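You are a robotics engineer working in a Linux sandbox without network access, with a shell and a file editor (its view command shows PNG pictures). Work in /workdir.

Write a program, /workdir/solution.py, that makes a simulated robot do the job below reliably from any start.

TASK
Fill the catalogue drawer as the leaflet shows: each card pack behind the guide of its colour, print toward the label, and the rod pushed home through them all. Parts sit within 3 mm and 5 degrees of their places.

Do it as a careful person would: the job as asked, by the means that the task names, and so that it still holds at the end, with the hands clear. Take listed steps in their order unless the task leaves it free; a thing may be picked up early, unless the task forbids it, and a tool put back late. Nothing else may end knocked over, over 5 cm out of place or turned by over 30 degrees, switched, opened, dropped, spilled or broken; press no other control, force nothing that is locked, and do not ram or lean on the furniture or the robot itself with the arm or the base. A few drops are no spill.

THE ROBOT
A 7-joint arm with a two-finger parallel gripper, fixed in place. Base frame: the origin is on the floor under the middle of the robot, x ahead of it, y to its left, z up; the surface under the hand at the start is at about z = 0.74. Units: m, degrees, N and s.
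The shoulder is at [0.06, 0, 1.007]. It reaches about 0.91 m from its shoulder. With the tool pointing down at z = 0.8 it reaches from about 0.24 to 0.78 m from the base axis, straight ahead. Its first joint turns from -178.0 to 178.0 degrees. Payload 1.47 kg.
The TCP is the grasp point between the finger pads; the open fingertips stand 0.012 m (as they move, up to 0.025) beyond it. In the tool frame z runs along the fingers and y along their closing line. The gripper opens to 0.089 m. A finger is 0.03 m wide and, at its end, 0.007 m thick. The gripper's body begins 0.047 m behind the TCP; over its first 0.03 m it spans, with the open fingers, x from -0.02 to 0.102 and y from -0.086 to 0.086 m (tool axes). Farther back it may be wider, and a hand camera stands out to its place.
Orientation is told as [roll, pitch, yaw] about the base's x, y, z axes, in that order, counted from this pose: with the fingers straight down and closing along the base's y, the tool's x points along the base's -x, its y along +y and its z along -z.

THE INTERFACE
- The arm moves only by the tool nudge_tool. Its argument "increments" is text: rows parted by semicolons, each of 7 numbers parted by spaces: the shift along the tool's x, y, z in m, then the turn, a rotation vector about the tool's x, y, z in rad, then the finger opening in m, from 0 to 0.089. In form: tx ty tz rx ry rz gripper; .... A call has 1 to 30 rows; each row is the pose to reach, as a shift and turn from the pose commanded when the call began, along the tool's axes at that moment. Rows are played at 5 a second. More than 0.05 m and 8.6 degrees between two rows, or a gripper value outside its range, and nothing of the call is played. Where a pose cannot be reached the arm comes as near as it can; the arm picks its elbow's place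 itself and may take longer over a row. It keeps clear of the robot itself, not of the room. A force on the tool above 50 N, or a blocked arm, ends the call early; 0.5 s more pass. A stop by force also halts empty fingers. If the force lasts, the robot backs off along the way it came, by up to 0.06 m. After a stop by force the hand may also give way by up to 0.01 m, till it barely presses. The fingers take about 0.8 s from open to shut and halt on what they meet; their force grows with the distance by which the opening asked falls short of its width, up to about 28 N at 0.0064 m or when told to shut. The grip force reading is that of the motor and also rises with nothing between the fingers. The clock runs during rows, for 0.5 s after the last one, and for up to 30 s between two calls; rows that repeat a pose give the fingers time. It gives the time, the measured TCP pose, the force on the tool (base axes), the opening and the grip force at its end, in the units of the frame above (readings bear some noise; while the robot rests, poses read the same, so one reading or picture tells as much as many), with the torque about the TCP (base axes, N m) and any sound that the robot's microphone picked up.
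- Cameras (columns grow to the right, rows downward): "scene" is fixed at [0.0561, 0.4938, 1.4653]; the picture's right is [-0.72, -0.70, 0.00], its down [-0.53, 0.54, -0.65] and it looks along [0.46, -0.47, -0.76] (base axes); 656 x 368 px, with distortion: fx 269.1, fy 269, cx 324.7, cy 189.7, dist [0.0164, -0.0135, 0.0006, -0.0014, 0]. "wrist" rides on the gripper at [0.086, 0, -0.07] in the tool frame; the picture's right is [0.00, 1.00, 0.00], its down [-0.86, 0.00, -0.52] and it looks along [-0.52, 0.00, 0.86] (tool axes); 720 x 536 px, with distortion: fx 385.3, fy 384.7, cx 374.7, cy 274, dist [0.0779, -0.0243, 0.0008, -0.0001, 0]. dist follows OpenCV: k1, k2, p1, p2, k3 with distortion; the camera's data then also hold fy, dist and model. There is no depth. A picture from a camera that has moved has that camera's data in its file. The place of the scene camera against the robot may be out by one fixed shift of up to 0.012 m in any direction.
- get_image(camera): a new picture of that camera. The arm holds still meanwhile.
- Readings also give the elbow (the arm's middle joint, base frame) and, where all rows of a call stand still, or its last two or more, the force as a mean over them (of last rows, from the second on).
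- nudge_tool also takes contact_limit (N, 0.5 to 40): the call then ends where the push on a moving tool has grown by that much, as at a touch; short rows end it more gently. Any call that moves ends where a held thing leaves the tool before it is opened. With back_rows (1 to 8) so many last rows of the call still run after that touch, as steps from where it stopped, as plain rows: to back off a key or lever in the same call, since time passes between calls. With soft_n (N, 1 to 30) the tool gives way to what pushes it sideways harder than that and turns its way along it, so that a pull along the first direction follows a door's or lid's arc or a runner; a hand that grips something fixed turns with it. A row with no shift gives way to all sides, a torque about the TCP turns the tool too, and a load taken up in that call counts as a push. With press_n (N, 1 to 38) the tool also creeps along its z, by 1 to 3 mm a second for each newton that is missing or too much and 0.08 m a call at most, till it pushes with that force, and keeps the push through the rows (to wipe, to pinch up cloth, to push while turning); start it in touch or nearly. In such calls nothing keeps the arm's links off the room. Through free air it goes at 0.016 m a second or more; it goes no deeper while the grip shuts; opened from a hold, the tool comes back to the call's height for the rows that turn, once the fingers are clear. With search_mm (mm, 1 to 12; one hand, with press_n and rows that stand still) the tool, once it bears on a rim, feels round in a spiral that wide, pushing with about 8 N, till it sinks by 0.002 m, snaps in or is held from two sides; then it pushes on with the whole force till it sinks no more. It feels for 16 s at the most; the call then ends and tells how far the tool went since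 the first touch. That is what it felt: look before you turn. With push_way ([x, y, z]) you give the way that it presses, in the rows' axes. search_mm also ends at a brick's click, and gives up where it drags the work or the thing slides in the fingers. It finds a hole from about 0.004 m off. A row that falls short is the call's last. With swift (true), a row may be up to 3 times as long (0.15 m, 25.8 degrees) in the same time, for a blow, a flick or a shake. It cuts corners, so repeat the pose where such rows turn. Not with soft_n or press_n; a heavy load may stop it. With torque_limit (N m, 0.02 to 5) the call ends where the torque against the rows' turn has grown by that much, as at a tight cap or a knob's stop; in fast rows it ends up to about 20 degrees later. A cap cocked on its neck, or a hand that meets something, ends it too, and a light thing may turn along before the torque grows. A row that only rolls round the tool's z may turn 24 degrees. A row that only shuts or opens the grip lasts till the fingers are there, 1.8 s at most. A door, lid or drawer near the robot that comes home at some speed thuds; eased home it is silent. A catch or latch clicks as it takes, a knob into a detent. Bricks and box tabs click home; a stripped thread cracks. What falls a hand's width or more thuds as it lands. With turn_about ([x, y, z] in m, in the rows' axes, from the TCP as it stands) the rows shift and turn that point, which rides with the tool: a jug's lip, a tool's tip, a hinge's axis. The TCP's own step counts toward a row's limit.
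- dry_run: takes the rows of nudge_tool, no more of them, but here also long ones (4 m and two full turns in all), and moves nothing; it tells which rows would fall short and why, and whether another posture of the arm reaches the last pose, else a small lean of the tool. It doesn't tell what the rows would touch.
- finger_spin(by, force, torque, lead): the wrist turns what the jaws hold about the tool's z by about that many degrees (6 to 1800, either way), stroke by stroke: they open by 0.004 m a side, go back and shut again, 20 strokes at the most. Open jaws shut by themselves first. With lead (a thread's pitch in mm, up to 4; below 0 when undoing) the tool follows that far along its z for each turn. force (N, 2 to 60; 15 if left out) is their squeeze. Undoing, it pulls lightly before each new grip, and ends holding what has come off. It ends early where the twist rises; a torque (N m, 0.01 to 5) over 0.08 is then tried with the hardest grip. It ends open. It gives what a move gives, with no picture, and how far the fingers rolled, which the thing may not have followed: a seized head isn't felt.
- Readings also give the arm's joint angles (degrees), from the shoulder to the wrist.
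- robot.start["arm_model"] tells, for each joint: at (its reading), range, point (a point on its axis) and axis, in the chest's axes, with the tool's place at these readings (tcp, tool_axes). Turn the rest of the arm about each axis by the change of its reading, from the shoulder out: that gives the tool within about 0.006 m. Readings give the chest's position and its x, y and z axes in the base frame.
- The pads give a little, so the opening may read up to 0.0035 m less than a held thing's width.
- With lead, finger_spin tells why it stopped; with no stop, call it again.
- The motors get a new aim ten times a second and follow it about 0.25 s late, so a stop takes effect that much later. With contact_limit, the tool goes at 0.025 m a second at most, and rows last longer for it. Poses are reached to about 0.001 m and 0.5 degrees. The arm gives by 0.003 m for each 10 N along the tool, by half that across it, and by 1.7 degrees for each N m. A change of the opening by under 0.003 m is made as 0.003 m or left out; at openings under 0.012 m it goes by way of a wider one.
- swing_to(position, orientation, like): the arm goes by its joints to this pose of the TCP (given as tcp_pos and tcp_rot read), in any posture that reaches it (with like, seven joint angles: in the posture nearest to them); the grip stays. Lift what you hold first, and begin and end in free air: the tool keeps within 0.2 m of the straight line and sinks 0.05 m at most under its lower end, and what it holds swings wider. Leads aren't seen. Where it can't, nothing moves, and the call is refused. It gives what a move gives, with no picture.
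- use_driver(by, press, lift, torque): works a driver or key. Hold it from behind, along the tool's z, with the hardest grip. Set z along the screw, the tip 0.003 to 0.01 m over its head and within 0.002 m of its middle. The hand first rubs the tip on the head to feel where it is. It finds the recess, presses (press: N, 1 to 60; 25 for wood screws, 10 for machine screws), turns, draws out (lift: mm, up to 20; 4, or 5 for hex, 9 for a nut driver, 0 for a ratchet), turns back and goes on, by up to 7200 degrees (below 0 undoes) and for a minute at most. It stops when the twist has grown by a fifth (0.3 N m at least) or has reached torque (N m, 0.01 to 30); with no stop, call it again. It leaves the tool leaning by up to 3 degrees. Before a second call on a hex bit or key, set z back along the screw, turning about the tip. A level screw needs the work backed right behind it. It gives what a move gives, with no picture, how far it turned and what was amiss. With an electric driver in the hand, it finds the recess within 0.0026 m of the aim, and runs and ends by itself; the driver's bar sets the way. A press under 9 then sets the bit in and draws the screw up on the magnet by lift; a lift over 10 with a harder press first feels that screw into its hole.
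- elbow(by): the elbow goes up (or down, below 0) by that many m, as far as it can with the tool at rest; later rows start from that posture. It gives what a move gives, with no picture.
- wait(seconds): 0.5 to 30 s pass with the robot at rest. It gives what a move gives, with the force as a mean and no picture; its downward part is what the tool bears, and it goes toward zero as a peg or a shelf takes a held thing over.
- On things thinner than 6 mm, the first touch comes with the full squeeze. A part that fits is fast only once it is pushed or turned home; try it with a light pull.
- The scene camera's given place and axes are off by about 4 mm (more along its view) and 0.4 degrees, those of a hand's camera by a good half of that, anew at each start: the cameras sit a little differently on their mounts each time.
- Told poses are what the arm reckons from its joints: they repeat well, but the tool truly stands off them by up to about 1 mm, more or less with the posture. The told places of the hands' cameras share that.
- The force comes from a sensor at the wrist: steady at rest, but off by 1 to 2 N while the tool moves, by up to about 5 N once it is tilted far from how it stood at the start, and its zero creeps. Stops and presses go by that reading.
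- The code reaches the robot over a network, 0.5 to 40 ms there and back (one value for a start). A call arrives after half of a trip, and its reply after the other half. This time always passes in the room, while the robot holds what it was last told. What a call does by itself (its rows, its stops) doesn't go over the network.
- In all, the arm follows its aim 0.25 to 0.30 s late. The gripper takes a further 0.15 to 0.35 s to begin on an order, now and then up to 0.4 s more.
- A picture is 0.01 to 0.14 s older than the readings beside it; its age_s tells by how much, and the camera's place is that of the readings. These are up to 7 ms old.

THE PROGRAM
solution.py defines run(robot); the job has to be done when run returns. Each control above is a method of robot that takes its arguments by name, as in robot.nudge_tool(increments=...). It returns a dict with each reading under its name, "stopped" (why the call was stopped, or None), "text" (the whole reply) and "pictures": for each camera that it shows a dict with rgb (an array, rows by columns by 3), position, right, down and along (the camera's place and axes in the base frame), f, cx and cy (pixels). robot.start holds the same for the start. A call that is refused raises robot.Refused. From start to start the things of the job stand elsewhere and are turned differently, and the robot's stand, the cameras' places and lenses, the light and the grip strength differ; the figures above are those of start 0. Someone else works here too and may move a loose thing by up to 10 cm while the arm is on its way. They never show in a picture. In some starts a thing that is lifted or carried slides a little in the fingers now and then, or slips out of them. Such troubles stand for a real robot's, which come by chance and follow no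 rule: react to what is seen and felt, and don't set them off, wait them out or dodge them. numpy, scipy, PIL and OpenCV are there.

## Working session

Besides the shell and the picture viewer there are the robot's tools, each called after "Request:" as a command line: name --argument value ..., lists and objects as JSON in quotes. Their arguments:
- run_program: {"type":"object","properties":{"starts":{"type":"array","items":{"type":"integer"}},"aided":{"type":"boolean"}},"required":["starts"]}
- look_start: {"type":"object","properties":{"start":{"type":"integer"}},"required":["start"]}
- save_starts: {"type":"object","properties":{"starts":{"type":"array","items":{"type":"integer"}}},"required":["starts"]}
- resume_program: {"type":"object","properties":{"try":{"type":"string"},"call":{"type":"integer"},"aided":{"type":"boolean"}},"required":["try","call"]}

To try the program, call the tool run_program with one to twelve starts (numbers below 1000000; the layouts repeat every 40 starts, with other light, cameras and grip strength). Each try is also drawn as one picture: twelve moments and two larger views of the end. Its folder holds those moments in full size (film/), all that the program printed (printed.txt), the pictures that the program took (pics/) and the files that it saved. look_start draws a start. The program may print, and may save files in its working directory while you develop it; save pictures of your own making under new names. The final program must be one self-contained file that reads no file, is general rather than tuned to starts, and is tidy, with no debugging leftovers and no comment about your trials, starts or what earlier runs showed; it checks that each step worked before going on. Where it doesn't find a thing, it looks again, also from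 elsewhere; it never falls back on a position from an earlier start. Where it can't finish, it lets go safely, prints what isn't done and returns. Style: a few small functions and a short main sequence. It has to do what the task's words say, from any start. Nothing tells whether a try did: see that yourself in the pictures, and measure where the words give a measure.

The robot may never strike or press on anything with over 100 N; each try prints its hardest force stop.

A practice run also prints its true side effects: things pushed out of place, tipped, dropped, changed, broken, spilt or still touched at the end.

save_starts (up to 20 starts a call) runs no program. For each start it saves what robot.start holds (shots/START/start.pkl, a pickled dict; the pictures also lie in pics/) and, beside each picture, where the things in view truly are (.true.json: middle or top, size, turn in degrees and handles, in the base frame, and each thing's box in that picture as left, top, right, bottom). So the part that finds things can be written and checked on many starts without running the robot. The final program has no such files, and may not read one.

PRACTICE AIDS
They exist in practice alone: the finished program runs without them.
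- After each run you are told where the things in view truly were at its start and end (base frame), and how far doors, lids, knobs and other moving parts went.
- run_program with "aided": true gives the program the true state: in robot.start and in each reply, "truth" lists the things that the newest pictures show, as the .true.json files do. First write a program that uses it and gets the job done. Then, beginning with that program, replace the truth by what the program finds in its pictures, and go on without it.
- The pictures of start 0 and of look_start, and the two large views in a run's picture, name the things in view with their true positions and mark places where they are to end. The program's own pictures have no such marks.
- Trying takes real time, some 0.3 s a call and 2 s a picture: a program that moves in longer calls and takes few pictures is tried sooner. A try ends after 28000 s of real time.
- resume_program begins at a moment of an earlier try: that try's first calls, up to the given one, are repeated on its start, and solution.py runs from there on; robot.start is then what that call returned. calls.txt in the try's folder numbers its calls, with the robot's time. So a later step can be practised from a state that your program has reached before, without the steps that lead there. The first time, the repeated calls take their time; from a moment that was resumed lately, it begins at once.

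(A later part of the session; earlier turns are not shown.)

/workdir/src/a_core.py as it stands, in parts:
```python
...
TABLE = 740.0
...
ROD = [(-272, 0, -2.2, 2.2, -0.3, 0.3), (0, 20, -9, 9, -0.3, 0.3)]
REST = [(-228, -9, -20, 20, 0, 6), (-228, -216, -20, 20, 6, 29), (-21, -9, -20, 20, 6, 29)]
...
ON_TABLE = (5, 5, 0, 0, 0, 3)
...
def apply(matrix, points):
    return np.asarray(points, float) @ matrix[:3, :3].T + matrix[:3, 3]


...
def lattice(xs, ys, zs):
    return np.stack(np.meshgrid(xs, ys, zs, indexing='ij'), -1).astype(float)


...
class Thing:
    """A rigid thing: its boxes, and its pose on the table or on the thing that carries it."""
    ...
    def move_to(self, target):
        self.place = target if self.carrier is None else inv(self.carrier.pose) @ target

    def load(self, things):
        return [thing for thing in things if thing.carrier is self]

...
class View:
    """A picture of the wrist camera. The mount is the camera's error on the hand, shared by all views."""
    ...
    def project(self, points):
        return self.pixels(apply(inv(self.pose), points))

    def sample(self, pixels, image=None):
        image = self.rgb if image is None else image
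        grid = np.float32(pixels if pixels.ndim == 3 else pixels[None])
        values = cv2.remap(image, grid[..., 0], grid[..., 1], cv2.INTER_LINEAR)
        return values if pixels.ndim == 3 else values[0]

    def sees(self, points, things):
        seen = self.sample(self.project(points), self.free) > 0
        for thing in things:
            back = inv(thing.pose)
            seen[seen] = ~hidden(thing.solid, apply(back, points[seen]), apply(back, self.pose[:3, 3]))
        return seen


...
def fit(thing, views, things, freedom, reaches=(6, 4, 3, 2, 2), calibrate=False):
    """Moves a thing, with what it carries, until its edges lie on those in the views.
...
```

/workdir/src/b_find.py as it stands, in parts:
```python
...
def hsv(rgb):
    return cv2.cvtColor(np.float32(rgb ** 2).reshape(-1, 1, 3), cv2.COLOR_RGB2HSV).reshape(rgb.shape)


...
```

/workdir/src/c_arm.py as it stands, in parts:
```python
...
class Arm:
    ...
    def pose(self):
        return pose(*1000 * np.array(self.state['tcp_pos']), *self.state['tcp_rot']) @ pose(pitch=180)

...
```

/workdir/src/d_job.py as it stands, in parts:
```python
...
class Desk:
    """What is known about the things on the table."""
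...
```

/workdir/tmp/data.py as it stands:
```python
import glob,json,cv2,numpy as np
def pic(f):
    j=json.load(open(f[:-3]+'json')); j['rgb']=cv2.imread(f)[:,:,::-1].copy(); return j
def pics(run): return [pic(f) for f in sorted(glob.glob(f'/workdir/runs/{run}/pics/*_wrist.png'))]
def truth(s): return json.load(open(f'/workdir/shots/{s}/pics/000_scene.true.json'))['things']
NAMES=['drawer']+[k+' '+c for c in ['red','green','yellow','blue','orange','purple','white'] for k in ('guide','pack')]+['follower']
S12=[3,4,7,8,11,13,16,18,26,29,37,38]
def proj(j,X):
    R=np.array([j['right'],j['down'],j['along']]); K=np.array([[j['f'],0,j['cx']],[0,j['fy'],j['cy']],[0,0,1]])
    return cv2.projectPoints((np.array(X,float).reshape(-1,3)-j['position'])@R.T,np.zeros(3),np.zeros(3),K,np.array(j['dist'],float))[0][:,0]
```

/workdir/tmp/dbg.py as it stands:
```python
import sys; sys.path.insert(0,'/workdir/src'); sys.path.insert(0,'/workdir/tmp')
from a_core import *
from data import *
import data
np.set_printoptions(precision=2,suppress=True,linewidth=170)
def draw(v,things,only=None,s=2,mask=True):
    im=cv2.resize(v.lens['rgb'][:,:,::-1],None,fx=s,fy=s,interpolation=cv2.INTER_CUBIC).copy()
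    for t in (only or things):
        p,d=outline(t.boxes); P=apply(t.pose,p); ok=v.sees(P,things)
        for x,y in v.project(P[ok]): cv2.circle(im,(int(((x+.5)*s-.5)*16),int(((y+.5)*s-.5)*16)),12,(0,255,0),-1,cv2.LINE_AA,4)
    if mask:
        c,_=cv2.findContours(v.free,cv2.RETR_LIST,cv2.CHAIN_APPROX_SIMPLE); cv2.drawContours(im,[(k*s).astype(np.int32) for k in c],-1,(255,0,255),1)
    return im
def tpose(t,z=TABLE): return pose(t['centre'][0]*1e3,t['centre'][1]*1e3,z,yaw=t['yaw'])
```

```bash
cd /workdir; tail -22 runs/011_start0/calls.txt | tr '\n' ';'; ls runs/011_start0; cd tmp; cat >> dbg.py <<'EOF'
import pickle
def load_desk(run,i,Desk):
    S=pickle.load(open(f'/workdir/runs/{run}/snaps.pkl','rb')); tag,count,mount,tool,aim,width,L=S[i]
    desk=Desk(); desk.things.append(desk.leaflet)
    for t,(n,b,p,c,f) in zip(desk.things,L): t.name,t.boxes,t.faint,t.carrier,t.place=n,b,f,None,p
    for t,(n,b,p,c,f) in zip(desk.things,L):
        if c is not None: t.carrier=desk.things[c] if isinstance(c,int) else Thing('hand',[],tool); t.move_to(p)
    return desk,tag,count,mount,tool,width
EOF
cat > t9.py <<'EOF'
from dbg import *
from e_parts import *
S=pickle.load(open('/workdir/runs/011_start0/snaps.pkl','rb')); print([(i,s[0],s[1]) for i,s in enumerate(S)][-5:])
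# rod geometry from several starts
W=pickle.load(open('W.pkl','rb'))
for s,(x,y,a) in {3:(396,-163,-110),4:(348,-211,-100),8:(366,-104,-68),18:(414,-234,-92),29:(336,-130,-84),13:(403,-179,-80),26:(514,-221,-74)}.items():
    mount,th=W[s]; V=[View(p,mount) for p in pics(f'008_start{s}')]
    for t in th: t.faint=()
    rest=Thing('rest',REST,pose(x,y,TABLE,yaw=a)); rod=Thing('rod',ROD,pose(z=32),rest); th=th+[rest,rod]
    q=fit(rest,V,th,ON_TABLE,reaches=(8,6,4,3,2)); q2=fit(rod,V,th,(3,2,3,0,1,1),reaches=(4,3,2,2))
    xs=np.arange(-285,-255,.25); prof=[]
    for v in V:
        P=apply(rod.pose,lattice(xs,0,0).reshape(-1,3))
        if v.sees(P,th).all(): g=hsv(v.sample(v.project(P)))[:,1]; prof.append(xs[np.argmax(g>(g[:8].mean()+g[-30:].mean())/2)])
    print(s,round(q,2),round(q2,2),rod.place[:3,3],np.round(Rotation.from_matrix(rod.place[:3,:3]).as_euler('xyz',True),2).tolist(),prof)
EOF
python t9.py
```

```text
214 395.5 s nudge_tool;215 397.6 s nudge_tool;216 401.7 s nudge_tool;217 401.7 s get_image;218 402.6 s nudge_tool;219 407.3 s nudge_tool;220 408.9 s nudge_tool;221 410.0 s nudge_tool;222 411.7 s nudge_tool;223 411.7 s get_image;224 414.5 s nudge_tool;225 414.5 s get_image;226 416.7 s nudge_tool;227 419.1 s nudge_tool;228 420.8 s nudge_tool;229 422.1 s nudge_tool;230 425.0 s nudge_tool;231 425.0 s get_image;232 426.9 s nudge_tool;233 429.0 s nudge_tool;234 431.2 s nudge_tool;235 431.2 s get_image;calls.txt
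film
film.png
pics
printed.txt
snaps.pkl
solution.py
[(36, 'green pack', 51), (37, 'green pack', 52), (38, 'green pack', 53), (39, 'red guide', 54), (40, 'red guide', 55)]
3 0.57 0.54 [-0.89 -0.45 31.94] [0.0, 0.13, -0.08] []
4 0.55 0.56 [-1.53  0.87 34.84] [-0.0, -0.42, 0.1] []
8 0.67 0.65 [-0.83  0.8  31.96] [-0.0, -0.23, 0.34] []
18 0.53 0.36 [ 0.73  0.47 30.67] [0.0, -0.14, 0.06] []
29 0.54 0.47 [-0.67 -0.22 33.08] [0.0, -0.73, -0.17] []
13 0.58 0.62 [-0.48 -0.4  32.14] [0.0, 0.77, -0.58] []
26 0.63 0.66 [-0.57 -0.35 32.2 ] [0.0, -0.14, -0.0] []
```

```bash
cd /workdir/src; wc -l *.py; cat build.py; cat a_core.py
```

```text
  236 a_core.py
  129 b_find.py
   12 build.py
  123 c_arm.py
  103 d_job.py
  114 e_parts.py
   11 m_main.py
  728 total
import sys,re
final='final' in sys.argv
extra=[a for a in sys.argv[1:] if a.endswith('.py')]
out=''
import glob
for f in sorted(glob.glob('/workdir/src/[a-y]_*.py'))+extra:
    s=open(f).read()
    s=re.sub(r'^from [a-z]_\w+ import \*\n','',s,flags=re.M)
    out+=s.strip('\n')+'\n\n\n'
if final: out=''.join(l for l in out.splitlines(True) if not l.rstrip().endswith('# dbg'))
out=re.sub(r'\n{4,}','\n\n\n',out).rstrip('\n')+'\n'
open('/workdir/solution.py','w').write(out); compile(out,'solution','exec'); print(len(out.splitlines()),'lines')
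import cv2
import numpy as np
from scipy import fft
from scipy.optimize import linear_sum_assignment
from scipy.spatial.transform import Rotation

# Lengths are in mm and angles in degrees. A box is (x0, x1, y0, y1, z0, z1) in its thing's frame.
TABLE = 740.0
DRAWER = [(-144.5, -134, -73.5, 73.5, 0, 66), (-134, 108, 67.5, 73.5, 0, 66), (-134, 108, -73.5, -67.5, 0, 66),
          (108, 126, -78, 78, 0, 94), (-134, 108, -67.5, 67.5, 0, 14)]
RIBS = [(-134, 108, 63.5, 67.5, 14, 64), (-134, 108, -67.5, -63.5, 14, 64)]
SLOTS = -90 + 32 * np.arange(7)
PACK = [(-12, 12, -62.5, 62.5, 0, 75)]
FOLLOWER = [(-7, 7, -62.5, 62.5, 0, 78)]
GUIDE = [(-1, 1, -67, 67, 0, 75)]
PACK_STAND = [(-108, 108, -72, 72, 0, 18)]
GUIDE_STAND = [(-126, 126, -75.5, 75.5, 0, 26)]
ROD = [(-272, 0, -2.2, 2.2, -0.3, 0.3), (0, 20, -9, 9, -0.3, 0.3)]
REST = [(-228, -9, -20, 20, 0, 6), (-228, -216, -20, 20, 6, 29), (-21, -9, -20, 20, 6, 29)]
LEAFLET = [(-210, 210, 12 * i, 170, 20 * i, 20 * i + 27) for i in range(13)]

# The leaflet's order, from the back of the drawer to its label, with the place of each guide's tab.
TABS = {'white': -42, 'purple': 42, 'orange': 0, 'blue': -42, 'yellow': 42, 'green': 0, 'red': -42}
# Hue, saturation and value of each part.
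PACKS = {'white pack': (35, 0.06, 0.9), 'purple pack': (280, 0.29, 0.7), 'orange pack': (30, 0.58, 0.9),
         'blue pack': (218, 0.33, 0.77), 'yellow pack': (51, 0.52, 0.9), 'green pack': (112, 0.29, 0.7),
         'red pack': (7, 0.56, 0.8), 'follower': (16, 0.53, 0.44)}
GUIDES = {'white guide': (25, 0.2, 0.58), 'purple guide': (271, 0.5, 0.34), 'orange guide': (22, 0.79, 0.58),
          'blue guide': (225, 0.56, 0.39), 'yellow guide': (45, 0.82, 0.68), 'green guide': (118, 0.48, 0.27),
          'red guide': (5, 0.65, 0.46)}
ON_TABLE = (5, 5, 0, 0, 0, 3)
CAMERA = (86, 0, -70, -31.1, 0, 90)
CELL = 4.0
GRID = np.stack(np.meshgrid(np.arange(-300, 1140, CELL), np.arange(-960, 960, CELL)), -1)


# ---------------------------------------------------------------- geometry

def pose(x=0.0, y=0.0, z=0.0, roll=0.0, pitch=0.0, yaw=0.0):
    matrix = np.eye(4)
    matrix[:3, :3] = Rotation.from_euler('xyz', [roll, pitch, yaw], degrees=True).as_matrix()
    matrix[:3, 3] = x, y, z
    return matrix


def inv(matrix):
    return np.linalg.inv(matrix)


def apply(matrix, points):
    return np.asarray(points, float) @ matrix[:3, :3].T + matrix[:3, 3]


def yaw_of(matrix):
    return np.degrees(np.arctan2(matrix[1, 0], matrix[0, 0]))


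def wrap(angle):
    return (angle + 180) % 360 - 180


def azimuth(matrix):
    return np.degrees(np.arctan2(matrix[1, 3], matrix[0, 3]))


def lattice(xs, ys, zs):
    return np.stack(np.meshgrid(xs, ys, zs, indexing='ij'), -1).astype(float)


def inside(boxes, points, margin=0.0):
    boxes, points = np.asarray(boxes, float), points[..., None, :]
    return ((points > boxes[:, ::2] - margin) & (points < boxes[:, 1::2] + margin)).all(-1).any(-1)


def hidden(boxes, points, eye):
    """Tells which of the points the boxes hide from the eye."""
    boxes = np.asarray(boxes, float)
    ray = (points - eye)[:, None] + 1e-9
    low, high = (boxes[:, ::2] + 0.05 - eye) / ray, (boxes[:, 1::2] - 0.05 - eye) / ray
    enter, leave = np.minimum(low, high).max(-1), np.maximum(low, high).min(-1)
    return ((enter < leave) & (enter < 1) & (leave > 0)).any(-1)


def outline(boxes, step=3.0):
    """Points along the outer edges of a body made of boxes, and the direction of the edge at each."""
    points, directions = [], []
    for box in np.reshape(boxes, (-1, 3, 2)).astype(float):
        for a, b, c in ((0, 1, 2), (1, 2, 0), (2, 0, 1)):
            count = max(int((box[a, 1] - box[a, 0]) / step), 1)
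            edge = np.zeros((2, 2, count, 3))
            edge[..., a] = np.linspace(*box[a], 2 * count + 1)[1::2]
            edge[..., b], edge[..., c] = box[b][:, None, None], box[c][:, None]
            edge, axes = edge.reshape(-1, 3), np.eye(3)
            filled = sum(inside(boxes, edge + 0.2 * (i * axes[b] + j * axes[c])) for i in (-1, 1) for j in (-1, 1))
            points.append(edge[filled == 1])
            directions.append(np.tile(axes[a], (len(points[-1]), 1)))
    return np.vstack(points), np.vstack(directions)


class Thing:
    """A rigid thing: its boxes, and its pose on the table or on the thing that carries it."""

    def __init__(self, name, boxes, place, carrier=None, faint=()):
        self.name, self.boxes, self.place, self.carrier, self.faint = name, boxes, place, carrier, faint

    @property
    def solid(self):
        return [*self.boxes, *self.faint]

    @property
    def pose(self):
        return self.place if self.carrier is None else self.carrier.pose @ self.place

    def move_to(self, target):
        self.place = target if self.carrier is None else inv(self.carrier.pose) @ target

    def load(self, things):
        return [thing for thing in things if thing.carrier is self]

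    def edges(self, things):
        """The outline of the thing and of what it carries."""
        pieces = [(np.eye(4), *outline(self.boxes))] + [(t.place, *outline(t.boxes)) for t in self.load(things)]
        return (np.vstack([apply(place, points) for place, points, _ in pieces]),
                np.vstack([directions @ place[:3, :3].T for place, _, directions in pieces]))


# ---------------------------------------------------------------- vision

class View:
    """A picture of the wrist camera. The mount is the camera's error on the hand, shared by all views."""

    def __init__(self, picture, mount, opening=89.0):
        self.rgb = cv2.GaussianBlur(np.sqrt(picture['rgb'].astype(np.float32) / 255), (0, 0), 0.8)
        self.told = np.eye(4)
        self.told[:3] = np.column_stack([picture['right'], picture['down'], picture['along'],
                                         1000 * np.array(picture['position'])])
        self.lens, self.mount = picture, mount
        self.free = np.zeros(self.rgb.shape[:2], np.uint8)
        self.free[4:-4, 4:-4] = 1
        for side in (-1, 1):
            inner, outer = side * (opening / 2 - 3), side * (opening / 2 + 14)
            corners = [(x, y, z) for x in (-18, 18) for y, z in
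                       ((inner, 28 - 0.0018 * opening ** 2), (outer, 28 - 0.0018 * opening ** 2),
                        (inner, -35), (outer + side * 22, -35))]
            pixels = self.pixels(apply(inv(pose(*CAMERA)), corners))
            cv2.fillConvexPoly(self.free, cv2.convexHull(pixels.astype(np.int32)), 0)

    @property
    def pose(self):
        return self.told @ pose(*self.mount)

    def pixels(self, local):
        k1, k2, p1, p2, _ = self.lens['dist']
        x, y = (np.clip(local[..., i] / np.maximum(local[..., 2], 1), -1.5, 1.5) for i in (0, 1))
        r = x * x + y * y
        radial = 1 + k1 * r + k2 * r * r
        return np.stack([(x * radial + 2 * p1 * x * y + p2 * (r + 2 * x * x)) * self.lens['f'] + self.lens['cx'],
                         (y * radial + 2 * p2 * x * y + p1 * (r + 2 * y * y)) * self.lens['fy'] + self.lens['cy']], -1)

    def project(self, points):
        return self.pixels(apply(inv(self.pose), points))

    def sample(self, pixels, image=None):
        image = self.rgb if image is None else image
        grid = np.float32(pixels if pixels.ndim == 3 else pixels[None])
        values = cv2.remap(image, grid[..., 0], grid[..., 1], cv2.INTER_LINEAR)
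        return values if pixels.ndim == 3 else values[0]

    def sees(self, points, things):
        seen = self.sample(self.project(points), self.free) > 0
        for thing in things:
            back = inv(thing.pose)
            seen[seen] = ~hidden(thing.solid, apply(back, points[seen]), apply(back, self.pose[:3, 3]))
        return seen


def match_edges(view, points, directions, reach):
    """For points on expected edges: the pixel of the nearby edge in the picture, the normal, and its strength."""
    pixels = view.project(points)
    along = view.project(points + directions) - pixels
    along /= np.linalg.norm(along, axis=1, keepdims=True) + 1e-9
    normal = along[:, ::-1] * [1, -1]
    offsets = np.arange(-reach - 1, reach + 1.1, 0.5)
    line = pixels[:, None] + offsets[:, None] * normal[:, None]
    profile = sum(view.sample(line + shift * along[:, None]) for shift in (-2, -1, 0, 1, 2)) / 5
    slope = np.linalg.norm(profile[:, 2:] - profile[:, :-2], axis=2)
    before, middle, after = slope[:, :-2], slope[:, 1:-1], slope[:, 2:]
    peaks = np.where((middle >= before) & (middle > after), middle, 0)
    best = np.arange(len(points)), np.argmax(np.sqrt(peaks) / (1 + (offsets[2:-2] / reach) ** 2), axis=1)
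    between = 0.25 * (before - after)[best] / np.minimum((before - 2 * middle + after)[best], -1e-6)
    found = pixels + (offsets[2:-2][best[1]] + np.clip(between, -0.25, 0.25))[:, None] * normal
    return found, normal, peaks[best]


def fit(thing, views, things, freedom, reaches=(6, 4, 3, 2, 2), calibrate=False):
    """Moves a thing, with what it carries, until its edges lie on those in the views.

    freedom is how far each of its six coordinates may be off. Returns the share of edges that were found."""
    start, mount = thing.pose, views[0].mount
    points, directions = thing.edges(things)
    spread = np.r_[freedom, np.array([3, 3, 3, 0.3, 0.3, 0.3]) * calibrate]
    free, state, mount_before = np.flatnonzero(spread), np.zeros(12), mount.copy()

    def errors(values):
        frame, camera = start @ pose(*values[:6]), pose(*(mount_before + values[6:]))
        return np.concatenate([((view.pixels(apply(inv(view.told @ camera) @ frame, p)) - found) * normal).sum(1)
                               for view, p, found, normal, _ in matches])

    for reach in reaches:
        matches, lengthwise, frame = [], [], thing.pose
        for view in views:
            seen = view.sees(apply(frame, points), things)
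            if seen.any():
                matches.append((view, points[seen], *match_edges(
                    view, apply(frame, points[seen]), directions[seen] @ frame[:3, :3].T, reach)))
                lengthwise.append(np.abs(directions[seen, 0]) > 0.5)
        if sum(len(match[1]) for match in matches) < 20:
            return 0.0
        strength = np.concatenate([match[4] for match in matches])
        for _ in range(3):
            error = errors(state)
            jacobian = np.column_stack([(errors(state + 0.01 * np.eye(12)[i]) - error) / 0.01 for i in free])
            weight = 0.2 * np.minimum(strength / 0.04, 1) ** 2 / (1 + (error / (0.3 * reach)) ** 2) ** 2
            state[free] -= np.linalg.solve(jacobian.T @ (weight[:, None] * jacobian) + np.diag(spread[free] ** -2.0),
                                           jacobian.T @ (weight * error) + state[free] / spread[free] ** 2)
        thing.move_to(start @ pose(*state[:6]))
        mount[:] = mount_before + state[6:]
    good, lengthwise = (np.abs(errors(state)) < 1.2) & (strength > 0.012), np.concatenate(lengthwise)
    return min((good[group].sum() + 10 * good.mean()) / (group.sum() + 10) for group in (lengthwise, ~lengthwise))
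np.set_printoptions(precision=1, suppress=True, linewidth=200)  # dbg
def log(*a): print(*a)  # dbg
SNAPS = []  # dbg
def snap(tag, arm, desk):  # dbg
    import pickle  # dbg
    SNAPS.append((tag, arm.count, arm.mount.copy(), arm.pose, arm.aim, arm.width, [(t.name, t.boxes, t.pose, t.carrier.name if t.carrier not in desk.things + [None] else t.carrier and desk.things.index(t.carrier), t.faint) for t in desk.things]))  # dbg
    pickle.dump(SNAPS, open('snaps.pkl', 'wb'))  # dbg
```

```bash
cd /workdir/src; cat b_find.py c_arm.py
```

```text
from a_core import *


def hsv(rgb):
    return cv2.cvtColor(np.float32(rgb ** 2).reshape(-1, 1, 3), cv2.COLOR_RGB2HSV).reshape(rgb.shape)


def edge_field(view, pixels):
    """The strength and direction of edges, as complex numbers with twice the angle of the edge's normal."""
    image = view.sample(pixels, cv2.GaussianBlur(view.rgb, (0, 0), 1))
    slope = (cv2.Sobel(image, -1, 1, 0) + 1j * cv2.Sobel(image, -1, 0, 1)) / 8
    field = (slope ** 2).sum(-1)
    return field / (np.abs(field) + 0.025 ** 2)


def whiteness(view, pixels):
    darkest = view.rgb.min(2)
    return np.clip(5 * (view.sample(pixels, darkest) / np.median(darkest) - 1.1), 0, 1)


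def top_view(views, height, feature):
    """A feature of the pictures, laid on the level plane at a height and averaged over the views."""
    total, count = 0, 0.5
    points = np.dstack([GRID, np.full(GRID.shape[:2], TABLE + height)])
    for view in views:
        pixels = view.project(points)
        seen = cv2.erode(view.sample(pixels, view.free), np.ones((3, 3)))
        total, count = total + seen * feature(view, pixels), count + seen
    return total / count


def best_place(layers, allowed):
    """The pose on the table at which the layers, each (map, points, weights, order of the angle), agree best."""
    best, place = -np.inf, None
    spectra = [fft.fft2(np.complex64(layer[0])) for layer in layers]
    for yaw in range(0, 360, 3):
        product = 0
        for spectrum, (_, points, weights, order) in zip(spectra, layers):
            kernel = np.zeros(allowed.shape, np.complex64)
            columns, rows = np.rint(apply(pose(yaw=yaw), points)[:, :2] / CELL).astype(int).T
            np.add.at(kernel, (rows, columns), weights * np.exp(1j * order * np.radians(yaw)))
            product = product + spectrum * fft.fft2(kernel).conj()
        score = np.where(allowed, fft.ifft2(product).real, -np.inf)
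        peak = np.unravel_index(np.argmax(score), score.shape)
        if score[peak] > best:
            best, place = score[peak], pose(*GRID[peak], TABLE, yaw=yaw)
    return place


def search(thing, views, things, allowed):
    """Finds a thing, with what it carries, by its level edges."""
    points, directions = thing.edges(things)
    heights = np.where(np.abs(directions[:, 2]) < 0.5, 4 * np.round(points[:, 2] / 4), 0)
    levels = [heights == h for h in np.unique(heights) if h > 7 and np.sum(heights == h) > 40]
    weights = -(directions[:, 0] + 1j * directions[:, 1]) ** 2 / np.sum(levels)
    layers = [(top_view(views, points[on, 2].mean(), edge_field), points[on], weights[on], 2) for on in levels]
    thing.move_to(best_place(layers, allowed))
    return fit(thing, views, things, ON_TABLE, reaches=(8, 6, 4, 3, 2))


def near(place, radius):
    return np.linalg.norm(GRID - place[:2, 3], axis=2) < radius


def find_leaflet(views, allowed):
    points = lattice(range(-228, 229, 4), range(-16, 32, 4), 0).reshape(-1, 3)
    paper = (np.abs(points[:, 0]) < 210) & (points[:, 1] >= 0)
    weights = np.where(paper, 1 / paper.sum(), -1 / (~paper).sum())
    return best_place([(top_view(views, 10, whiteness), points, weights, 0)], allowed)


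def colour_errors(part, views, things, palette):
    """How far the colour of a part is from each colour of the palette."""
    box = part.boxes[0]
    patch = lattice((-1.2, 1.2), range(-56, 57, 8), (64, 68, 72)) if box[1] < 2 else \
        lattice((-3, 0, 3), range(-56, 57, 8), box[5] + 0.1)
    points = apply(part.pose, patch.reshape(-1, 3))
    samples = [view.sample(view.project(points))[view.sees(points, things)] for view in views]
    if sum(map(len, samples)) < 10:
        return np.ones(len(palette))
    hue, saturation, value = np.vstack([hsv(np.median(np.vstack(samples), axis=0)), *palette.values()]).T
    chroma = np.sqrt(saturation) * np.exp(1j * np.radians(hue)) * np.minimum(saturation / 0.2, 1)
    return np.hypot(np.abs(chroma[1:] - chroma[0]), 0.4 * (value[1:] - value[0]))


def print_contrast(pack, side, views, things):
    """How strongly a title stands out on one face of a pack, in each view that shows the face well."""
    patch = lattice(12.2 * side, side * np.arange(-54, -10), np.arange(53, 74))[0]
    points, contrasts = apply(pack.pose, patch), []
    for view in views:
        eye = apply(inv(pack.pose), view.pose[:3, 3]) - (0, 0, 60)
        if side * eye[0] > 0.3 * np.linalg.norm(eye) and view.sees(points.reshape(-1, 3), things).all():
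            face = view.sample(view.project(points)).mean(2)
            ink = (face[:, :4].max(1) + face[:, -4:].max(1)) / 2 - face[:, 6:-6].mean(1)
            contrasts.append(ink.mean() / face.mean())
    return contrasts


def name_parts(parts, views, things, palette):
    """Gives each part the name and shape that go with its colour. Returns the worst colour error."""
    errors = np.array([colour_errors(part, views, things, palette) for part in parts])
    rows, columns = linear_sum_assignment(errors)
    for part, column in zip(parts, columns):
        part.name = list(palette)[column]
        if part.name == 'follower':
            part.boxes = FOLLOWER
    return errors[rows, columns].max()


def face_packs(stand, views, things):
    """Turns the packs of a stand so that their x axes point out of the printed faces."""
    packs = [part for part in stand.load(things) if part.name != 'follower']
    front, back = (np.median([c for pack in packs for c in print_contrast(pack, side, views, things)] or [0.02])
                   for side in (1, -1))
    log('print', round(front, 3), round(back, 3))  # dbg
    for pack in packs:
        pack.place = pack.place @ pose(yaw=180 * (back > front))


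def face_guides(stand, views, things):
    """Adds the tabs, and turns each guide so that its tab is on the side that the leaflet shows."""
    for guide in stand.load(things):
        middle = TABS[guide.name.split()[0]]
        rim = [(-1, 1, middle - 22.5, middle + 22.5, 93.5, 94)]
        scores = [fit(Thing('tab', rim, guide.pose @ pose(yaw=turn)), views, [], (1, 0, 0, 0, 0, 0), reaches=(3, 2))
                  for turn in (0, 180)]
        log('tab', guide.name, np.round(scores, 2).tolist())  # dbg
        guide.boxes = GUIDE + [(*rim[0][:4], 75, 94)]
        guide.place = guide.place @ pose(yaw=180 * np.argmax(scores))
from b_find import *


# ---------------------------------------------------------------- the arm

class Failed(Exception):
    """A step that didn't work."""


def fingertips(x, y, z, heading, lean):
    """The tool's pose with the fingertips at a point, the camera toward the heading, and the fingers leaning that way."""
    return pose(x, y, z, 0, 180 + lean, 180 + heading) @ pose(z=-25)


def heading_of(tool):
    """The tool's heading, counted so that the last joint stays within its range."""
    return azimuth(tool) + wrap(np.degrees(np.arctan2(tool[0, 1], -tool[1, 1])) - azimuth(tool))


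def between(start, end, step):
    """Poses along the straight way from one pose of the tool to another."""
    first, last = heading_of(start), heading_of(end)
    rest = [Rotation.from_matrix((pose(yaw=-h) @ p)[:3, :3]) for h, p in ((first, start), (last, end))]
    turn, shift = (rest[1] * rest[0].inv()).as_rotvec(), (end - start)[:3, 3]
    count = int(max(np.linalg.norm(shift) / step, (abs(last - first) + np.degrees(np.linalg.norm(turn))) / 8)) + 1
    path = []
    for share in np.arange(1, count + 1) / count:
        path.append(pose(*start[:3, 3] + share * shift, yaw=first + share * (last - first)))
        path[-1][:3, :3] = path[-1][:3, :3] @ (Rotation.from_rotvec(share * turn) * rest[0]).as_matrix()
    return path


def raised(tool, height):
    """The same pose, lifted until the fingertips are at least that high over the table."""
    return pose(z=max(TABLE + height - apply(tool, (0, 0, 25))[2], 0)) @ tool


class Arm:
    def __init__(self, robot):
        self.robot, self.state, self.mount = robot, robot.start, np.zeros(6)
        self.aim, self.opening = self.pose, 89.0
        self.model = {key: np.array(value, float) for key, value in robot.start['arm_model'].items()}

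    @property
    def pose(self):
        return pose(*1000 * np.array(self.state['tcp_pos']), *self.state['tcp_rot']) @ pose(pitch=180)

    @property
    def width(self):
        return 1000 * self.state['width']

    def forward(self, angles):
        """The tool's place and axes at these joint angles, and a point and the axis of each joint."""
        turns = Rotation.from_rotvec(self.model['axis'] * (angles - self.model['at'])[:, None], degrees=True)
        turn, shift, points, axes = np.eye(3), np.array(self.state['chest position']), [], []
        for joint, point, axis in zip(turns.as_matrix(), self.model['point'], self.model['axis']):
            points.append(turn @ point + shift)
            axes.append(turn @ axis)
            turn, shift = turn @ joint, shift + turn @ (point - joint @ point)
        return turn @ self.model['tcp'] + shift, turn @ self.model['tool_axes'].T, np.array(points), np.array(axes)

    def reaches(self, tool):
        """Tells whether the arm reaches a pose with something to spare."""
        goal = apply(pose(yaw=azimuth(tool)), (8, 0, 0)) + tool[:3, 3]
        angles = np.array([azimuth(tool), 10, 0, 110, 0, 70, azimuth(tool) - heading_of(tool)])
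        for _ in range(30):
            place, turn, points, axes = self.forward(angles)
            error = np.r_[goal / 1000 - place, 0.3 * Rotation.from_matrix(tool[:3, :3] @ turn.T).as_rotvec()]
            if np.linalg.norm(error) < 0.001:
                return True
            jacobian = np.vstack([np.cross(axes, place - points).T, 0.3 * axes.T])
            change = np.degrees(jacobian.T @ np.linalg.solve(jacobian @ jacobian.T + 1e-4 * np.eye(6), error))
            angles = np.clip(angles + change * min(1, 25 / np.abs(change).max()), *(self.model['range'] + (7, -7)).T)
        return False

    def play(self, path, **options):
        """Follows a list of poses. Returns False if the arm was stopped or fell short."""
        for first in range(0, len(path), 30):
            steps = [inv(self.aim) @ tool for tool in path[first:first + 30]]
            rows = [(*step[:3, 3] / 1000, *Rotation.from_matrix(step[:3, :3]).as_rotvec(), self.opening / 1000)
                    for step in steps]
            self.state = self.robot.nudge_tool(
                increments=';'.join(' '.join(f'{value:.6f}' for value in row) for row in rows), **options)
            self.aim = self.aim @ steps[-1]
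            if self.state['stopped'] or np.linalg.norm((self.aim - self.pose)[:3, 3]) > 8:
                log('stop', self.state['stopped'], (self.aim - self.pose)[:3, 3], self.state['force'], self.state['joint angles'])  # dbg
                self.aim = self.pose
                return False
        return True

    def move(self, *goals, step=40, **options):
        legs = zip((self.aim,) + goals, goals)
        return self.play([tool for start, end in legs for tool in between(start, end, step)], **options)

    def travel(self, goal, height=200):
        """Goes to a pose in free air by way of a safe height."""
        if not self.move(raised(self.aim, height), raised(goal, height), goal):
            raise Failed('the arm could not get there')
        if abs(apply(pose(yaw=-azimuth(goal)), self.state['elbow'])[1]) > 0.08:
            log('elbow', self.state['elbow'], self.state['joint angles'])  # dbg
            self.state = self.robot.elbow(by=0.3)
        drift = (self.pose - self.aim)[:3, 3]
        if np.linalg.norm(drift) > 1.2:
            self.aim = pose(*0.7 * drift) @ self.aim

    def grip(self, opening):
        self.opening = opening
        self.play([self.aim] * 3)

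    def picture(self):
        self.count = getattr(self, 'count', 0) + 1  # dbg
        return View(self.robot.get_image(camera='wrist')['pictures']['wrist'], self.mount, self.width)

    def look(self, point, heading=None, distance=330):
        """Takes a picture of a point from above."""
        heading = azimuth(pose(*point)) if heading is None else heading
        for lean in (28, 20, 10, 0, 40, 50):
            camera = pose(*point, 0, 180 + lean, 180 + heading) @ pose(0, 0, 0, *CAMERA[3:]) @ pose(z=-distance)
            if self.reaches(camera @ inv(pose(*CAMERA))):
                self.opening = 89.0
                self.travel(camera @ inv(pose(*CAMERA)))
                return [self.picture()]
        return []
```

```bash
cd /workdir/src; cat d_job.py e_parts.py m_main.py; ls /workdir /workdir/tmp; cat /workdir/tmp/dbg.py /workdir/tmp/data.py /workdir/tmp/mp.py
```

```text
from c_arm import *

# Points on the hand, without the fingers, in the tool's frame.
HAND = np.vstack([lattice(np.linspace(-20, 20, 3), np.linspace(-70, 70, 9), (-47, -77)).reshape(-1, 3),
                  lattice(np.linspace(20, 104, 7), np.linspace(-45, 45, 7), (-47, -90)).reshape(-1, 3),
                  lattice((-48, 48), (-48, 0, 48), (-110, -150, -200)).reshape(-1, 3)])
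# Sections of a finger: place along the tool, half width, thickness.
FINGER = [(25, 9, 7), (16, 12, 7), (7, 15, 14), (-5, 15, 14), (-18, 15, 14), (-32, 15, 14)]


# ---------------------------------------------------------------- finding things

class Desk:
    """What is known about the things on the table."""

    def __init__(self):
        self.drawer = Thing('drawer', DRAWER, pose(), faint=RIBS)
        self.rest = Thing('rod rest', REST, pose())
        self.rod = Thing('rod', ROD, pose(z=32), self.rest)
        self.leaflet = Thing('leaflet', LEAFLET, pose())
        self.stands, self.things = [], [self.drawer, self.rest, self.rod]
        for name, base, part, count, pitch in [('guide stand', GUIDE_STAND, GUIDE, 7, 36)] + \
                2 * [('pack stand', PACK_STAND, PACK, 4, 56)]:
            stand = Thing(name, base, pose())
            self.stands.append(stand)
            self.things += [stand] + [Thing('part', part, pose(pitch * (slot - (count - 1) / 2), 0, 6), stand)
                                      for slot in range(count)]

    def part(self, name):
        return next(thing for thing in self.things if thing.name == name)

    def clear(self, tool, opening, but=None):
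        """Tells whether the hand is clear of everything at this pose."""
        fingers = [lattice((-half, 0, half), side * (opening / 2 + np.arange(0, thick + 1, 3.5)), z).reshape(-1, 3)
                   for side in (-1, 1) for z, half, thick in FINGER]
        body, fingers = apply(tool, HAND), apply(tool, np.vstack(fingers))
        for thing in self.things:
            back = inv(thing.pose)
            if inside(thing.solid, apply(back, body), 5).any() or \
                    thing is not but and inside(thing.solid, apply(back, fingers), 1.5).any():
                return False
        return body[:, 2].min() > TABLE + 10


def sweep(arm, azimuths, radius):
    if azimuth(arm.pose) > np.mean(azimuths):
        azimuths = azimuths[::-1]
    return [view for angle in azimuths
            for view in arm.look(apply(pose(yaw=angle), (radius, 0, TABLE)), distance=520)]


def close_views(arm, thing):
    """Pictures of a thing from both its ends, and for the drawer with the hand turned both ways."""
    views = []
    for side in (-1, 1):
        point = apply(thing.pose, (side * {'pack stand': 110, 'guide stand': 70}.get(thing.name, 0), 0, 60))
        views += arm.look(point, azimuth(thing.pose) + side * 65 * (thing.name == 'drawer'), distance=300)
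    return views


def survey(arm, views):
    """Finds everything in the views and in closer ones. Returns None if something isn't found."""
    desk, free = Desk(), np.ones(GRID.shape[:2], bool)
    for thing in [desk.drawer, *desk.stands, desk.rest]:
        family = [thing] + thing.load(desk.things)
        quality = search(thing, views, family, free)
        if thing is not desk.rest:
            close = close_views(arm, thing)
            views += close
            search(thing, views, family, free & near(thing.pose, 150))
            fit(thing, views, family, ON_TABLE, reaches=(8, 6, 4, 3, 2, 2), calibrate=thing is desk.drawer)
            quality = fit(thing, close, family, ON_TABLE) if close else 0
        log(thing.name, round(quality, 2), thing.pose[:2, 3], round(yaw_of(thing.pose), 1), arm.mount)  # dbg
        if quality < 0.4:
            return None
        free &= ~near(thing.pose, 100)
    guide_stand, *pack_stands = desk.stands
    worst = max(name_parts(guide_stand.load(desk.things), views, desk.things, GUIDES),
                name_parts([p for stand in pack_stands for p in stand.load(desk.things)], views, desk.things, PACKS))
    log('colours', worst, [t.name for t in desk.things if t.carrier])  # dbg
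    if worst > 0.35:
        return None
    face_guides(guide_stand, views, desk.things)
    for stand in pack_stands:
        face_packs(stand, views, desk.things)
    desk.leaflet.move_to(find_leaflet(views, near(desk.drawer.pose, 380)))
    log('leaflet', desk.leaflet.pose[:2, 3], yaw_of(desk.leaflet.pose))  # dbg
    desk.things.append(desk.leaflet)
    return desk


def find_everything(arm):
    views = [arm.picture()]
    arm.travel(fingertips(*arm.pose[:2, 3], TABLE + 330, azimuth(arm.pose), 0), height=330)
    arm.robot.elbow(by=0.2)
    for azimuths, radius in (((-50, -25, 0, 25, 50), 600), ((-85, -62, -37, -12, 12, 37, 62, 85), 680),
                             ((-75, -50, -25, 0, 25, 50, 75), 520)):
        views += sweep(arm, azimuths, radius)
        desk = survey(arm, views)
        if desk:
            return desk
        views = []
    raise Failed('the things of the job were not found')
from d_job import *


# ---------------------------------------------------------------- guides and packs

def place_of(name):
    """Where a part belongs, in the drawer's frame."""
    if name == 'follower':
        return pose(-126.5, 0, 14)
    colour, kind = name.split()
    return pose(SLOTS[list(TABS).index(colour)] - 16 * (kind == 'pack'), 0, 14)


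def plan_grip(arm, desk, part):
    """The best pose of the tool on a part, and how far above its place the part has to be let go."""
    thickness, top = 2 * part.boxes[0][1], part.boxes[0][5]
    target = desk.drawer.pose @ place_of(part.name)
    depths = (11,) if 'pack' in part.name else (28, 20, 12)
    options = [(side, lean, y, depth) for side in (1, -1) for lean in range(-30, 51, 10)
               for y in (0, -20, 20, -38, 38, -44, 44) for depth in depths]

    def effort(option):
        side, lean, y, depth = option
        turns = [abs(heading_of(p) - azimuth(p)) for p in
                 (place @ fingertips(0, 0, 0, 90 * side, 0) for place in (part.pose, target))]
        return abs(lean - 4) + abs(y) / 2 - depth / 2 + max(max(turns) - 90, 0) / 2

    for side, lean, y, depth in sorted(options, key=effort):
        grip = fingertips(0, y, top - depth, 90 * side, lean)
        lift = next((z for z in range(0, 23) if desk.clear(pose(z=z) @ target @ grip, thickness + 6, part)), None)
        if lift is not None and desk.clear(part.pose @ grip, thickness + 14, part) and \
                all(arm.reaches(pose(z=z) @ place @ grip) for place in (part.pose, target) for z in (0, 140)):
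            log(part.name, 'grip', side, lean, y, depth, 'lift', lift)  # dbg
            return grip, lift
    raise Failed(f'the {part.name} is out of reach')


def pick(arm, desk, part):
    thickness = 2 * part.boxes[0][1]
    grip, lift = plan_grip(arm, desk, part)
    arm.opening = 89.0
    arm.travel(raised(part.pose @ grip, 170))
    view = arm.picture()
    snap(part.name, arm, desk)  # dbg
    before = part.pose
    q1 = fit(part.carrier, [view], desk.things, ON_TABLE)
    q2 = fit(part, [view], desk.things, (1.5, 1.5, 0.5, 0, 1, 1), reaches=(4, 3, 2))
    log(' seen', round(q1, 2), round(q2, 2), (inv(before) @ part.pose)[:3, 3])  # dbg
    upright = pose(*apply(part.pose, (0, 0, 60)), yaw=yaw_of(part.pose)) @ pose(z=-60)
    upright[2, 3] = TABLE + 6
    arm.opening = thickness + 14
    above = raised(upright @ grip, 110)
    arm.move(above, step=8)
    arm.move(upright @ grip, step=5, contact_limit=5)
    e = (inv(upright) @ arm.pose - grip)[:3, 3]
    arm.grip(0)
    held = inv(arm.pose) @ upright
    log(' gripped', e, arm.width, arm.state['gripper_force'], arm.state['force'])  # dbg
    arm.move(pose(z=30) @ arm.aim, step=8)
    return held, lift


def put(arm, desk, part, held, lift):
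    thickness = 2 * part.boxes[0][1]
    place = place_of(part.name)
    hand = Thing('hand', [], arm.pose)
    part.carrier, part.place = hand, held
    arm.travel(desk.drawer.pose @ pose(z=104) @ place @ inv(held))
    hand.place = arm.pose
    view = arm.picture()
    snap(part.name, arm, desk)  # dbg
    before = desk.drawer.pose
    q1 = fit(desk.drawer, [view], desk.things, ON_TABLE)
    q2 = fit(part, [view], desk.things, (1, 3, 1, 1, 0.5, 0.5), reaches=(12, 8, 4, 3))
    d = inv(held) @ part.place
    log(' hover', round(q1, 2), (inv(before) @ desk.drawer.pose)[:2, 3], round(q2, 2), d[:3, 3], Rotation.from_matrix(d[:3, :3]).as_euler('xyz', True), arm.width, arm.state['force'])  # dbg

    def at(y, z, roll=0.0, pivot=0.0):
        return desk.drawer.pose @ pose(place[0, 3], y + pivot, z, roll) @ pose(y=-pivot) @ inv(held)

    def where():  # dbg
        m = inv(desk.drawer.pose @ place) @ arm.pose @ held  # dbg
        return m[:3, 3], Rotation.from_matrix(m[:3, :3]).as_euler('xyz', True), arm.state['force']  # dbg

    if 'guide' in part.name:
        arm.move(at(-2, 72, -4, 67), step=10)
        log(' over', *where())  # dbg
        ok = arm.move(at(-2, 64, -4, 67), at(-1.5, 59, -4, 67), step=2, contact_limit=10)
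        ok = ok and not arm.move(at(4, 59, -4, 67), step=0.8, contact_limit=1.5)
        log(' corner', *where())  # dbg
        y = apply(inv(desk.drawer.pose) @ arm.pose @ held, (0, 67, 0))[1] - 67
        ok = ok and arm.move(at(y + 0.6, 54, -3.5, 67), at(y + 0.2, 46), step=2, contact_limit=10)
        log(' in', *where())  # dbg
        ok = ok and arm.move(at(y, 14 + lift + 0.5), step=5, contact_limit=10)
    else:
        arm.move(at(0, 112 if 'pack' in part.name else 72), step=10)
        log(' over', *where())  # dbg
        ok = arm.move(at(0, 14 + lift + 0.5), step=4, contact_limit=4)
    log(' down', ok, *where())  # dbg
    if not ok:
        arm.picture()
        raise Failed('no')
    arm.grip(thickness + 6)
    arm.move(raised(arm.aim, 125), step=15)
    part.carrier, part.place = desk.drawer, place
    arm.opening = 89.0
    arm.move(raised(arm.aim, 190), step=12)
    view = arm.picture()
    snap(part.name, arm, desk)  # dbg
    before = desk.drawer.pose
    q1 = fit(desk.drawer, [view], desk.things, ON_TABLE)
    q2 = fit(part, [view], desk.things, (3, 2, 3, 1, 1, 1))
    d = inv(place) @ part.place
    log(' placed', round(q1, 2), (inv(before) @ desk.drawer.pose)[:2, 3], round(q2, 2), d[:3, 3], Rotation.from_matrix(d[:3, :3]).as_euler('xyz', True))  # dbg
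from e_parts import *


def run(robot):
    arm = Arm(robot)
    desk = find_everything(arm)
    for name in ['follower'] + [f'{colour} {kind}' for colour in TABS for kind in ('guide', 'pack')]:
        part = desk.part(name)
        put(arm, desk, part, *pick(arm, desk, part))
    snap('filled', arm, desk)  # dbg
    log('time', arm.state['time_s'])  # dbg
/workdir:
pics
runs
shots
solution.py
src
start0
tmp

/workdir/tmp:
W.pkl
a.png
b.png
ba.py
ba0.pkl
col.py
data.py
dbg.py
kin.py
lib0.py
m1.py
m_scene_0.png
m_scene_10.png
m_wrist_0.png
m_wrist_10.png
meas.py
mont.py
mp.py
reach.py
t1.py
t2.py
t3.py
t4.py
t5.py
t6.py
t7.py
t8.py
t9.py
tab.py
x1.py
import sys; sys.path.insert(0,'/workdir/src'); sys.path.insert(0,'/workdir/tmp')
from a_core import *
from data import *
import data
np.set_printoptions(precision=2,suppress=True,linewidth=170)
def draw(v,things,only=None,s=2,mask=True):
    im=cv2.resize(v.lens['rgb'][:,:,::-1],None,fx=s,fy=s,interpolation=cv2.INTER_CUBIC).copy()
    for t in (only or things):
        p,d=outline(t.boxes); P=apply(t.pose,p); ok=v.sees(P,things)
        for x,y in v.project(P[ok]): cv2.circle(im,(int(((x+.5)*s-.5)*16),int(((y+.5)*s-.5)*16)),12,(0,255,0),-1,cv2.LINE_AA,4)
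    if mask:
        c,_=cv2.findContours(v.free,cv2.RETR_LIST,cv2.CHAIN_APPROX_SIMPLE); cv2.drawContours(im,[(k*s).astype(np.int32) for k in c],-1,(255,0,255),1)
    return im
def tpose(t,z=TABLE): return pose(t['centre'][0]*1e3,t['centre'][1]*1e3,z,yaw=t['yaw'])
import pickle
def load_desk(run,i,Desk):
    S=pickle.load(open(f'/workdir/runs/{run}/snaps.pkl','rb')); tag,count,mount,tool,aim,width,L=S[i]
    desk=Desk(); desk.things.append(desk.leaflet)
    for t,(n,b,p,c,f) in zip(desk.things,L): t.name,t.boxes,t.faint,t.carrier,t.place=n,b,f,None,p
    for t,(n,b,p,c,f) in zip(desk.things,L):
        if c is not None: t.carrier=desk.things[c] if isinstance(c,int) else Thing('hand',[],tool); t.move_to(p)
    return desk,tag,count,mount,tool,width
import glob,json,cv2,numpy as np
def pic(f):
    j=json.load(open(f[:-3]+'json')); j['rgb']=cv2.imread(f)[:,:,::-1].copy(); return j
def pics(run): return [pic(f) for f in sorted(glob.glob(f'/workdir/runs/{run}/pics/*_wrist.png'))]
def truth(s): return json.load(open(f'/workdir/shots/{s}/pics/000_scene.true.json'))['things']
NAMES=['drawer']+[k+' '+c for c in ['red','green','yellow','blue','orange','purple','white'] for k in ('guide','pack')]+['follower']
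S12=[3,4,7,8,11,13,16,18,26,29,37,38]
def proj(j,X):
    R=np.array([j['right'],j['down'],j['along']]); K=np.array([[j['f'],0,j['cx']],[0,j['fy'],j['cy']],[0,0,1]])
    return cv2.projectPoints((np.array(X,float).reshape(-1,3)-j['position'])@R.T,np.zeros(3),np.zeros(3),K,np.array(j['dist'],float))[0][:,0]
import sys,cv2,numpy as np,glob
# usage: mp.py out ncols scale files...
out=sys.argv[1]; n=int(sys.argv[2]); sc=float(sys.argv[3]); ims=[]
for f in sys.argv[4:]:
    im=cv2.imread(f); im=cv2.resize(im,None,fx=sc,fy=sc,interpolation=cv2.INTER_CUBIC if sc>1 else cv2.INTER_AREA)
    cv2.putText(im,f.split('/')[-1][:-4],(5,20),0,0.6,(0,0,255),2); ims.append(im)
h=max(i.shape[0] for i in ims); w=max(i.shape[1] for i in ims)
ims=[cv2.copyMakeBorder(i,0,h-i.shape[0],0,w-i.shape[1],0) for i in ims]
while len(ims)%n: ims.append(ims[0]*0)
cv2.imwrite(out,np.vstack([np.hstack(ims[i:i+n]) for i in range(0,len(ims),n)]))
```

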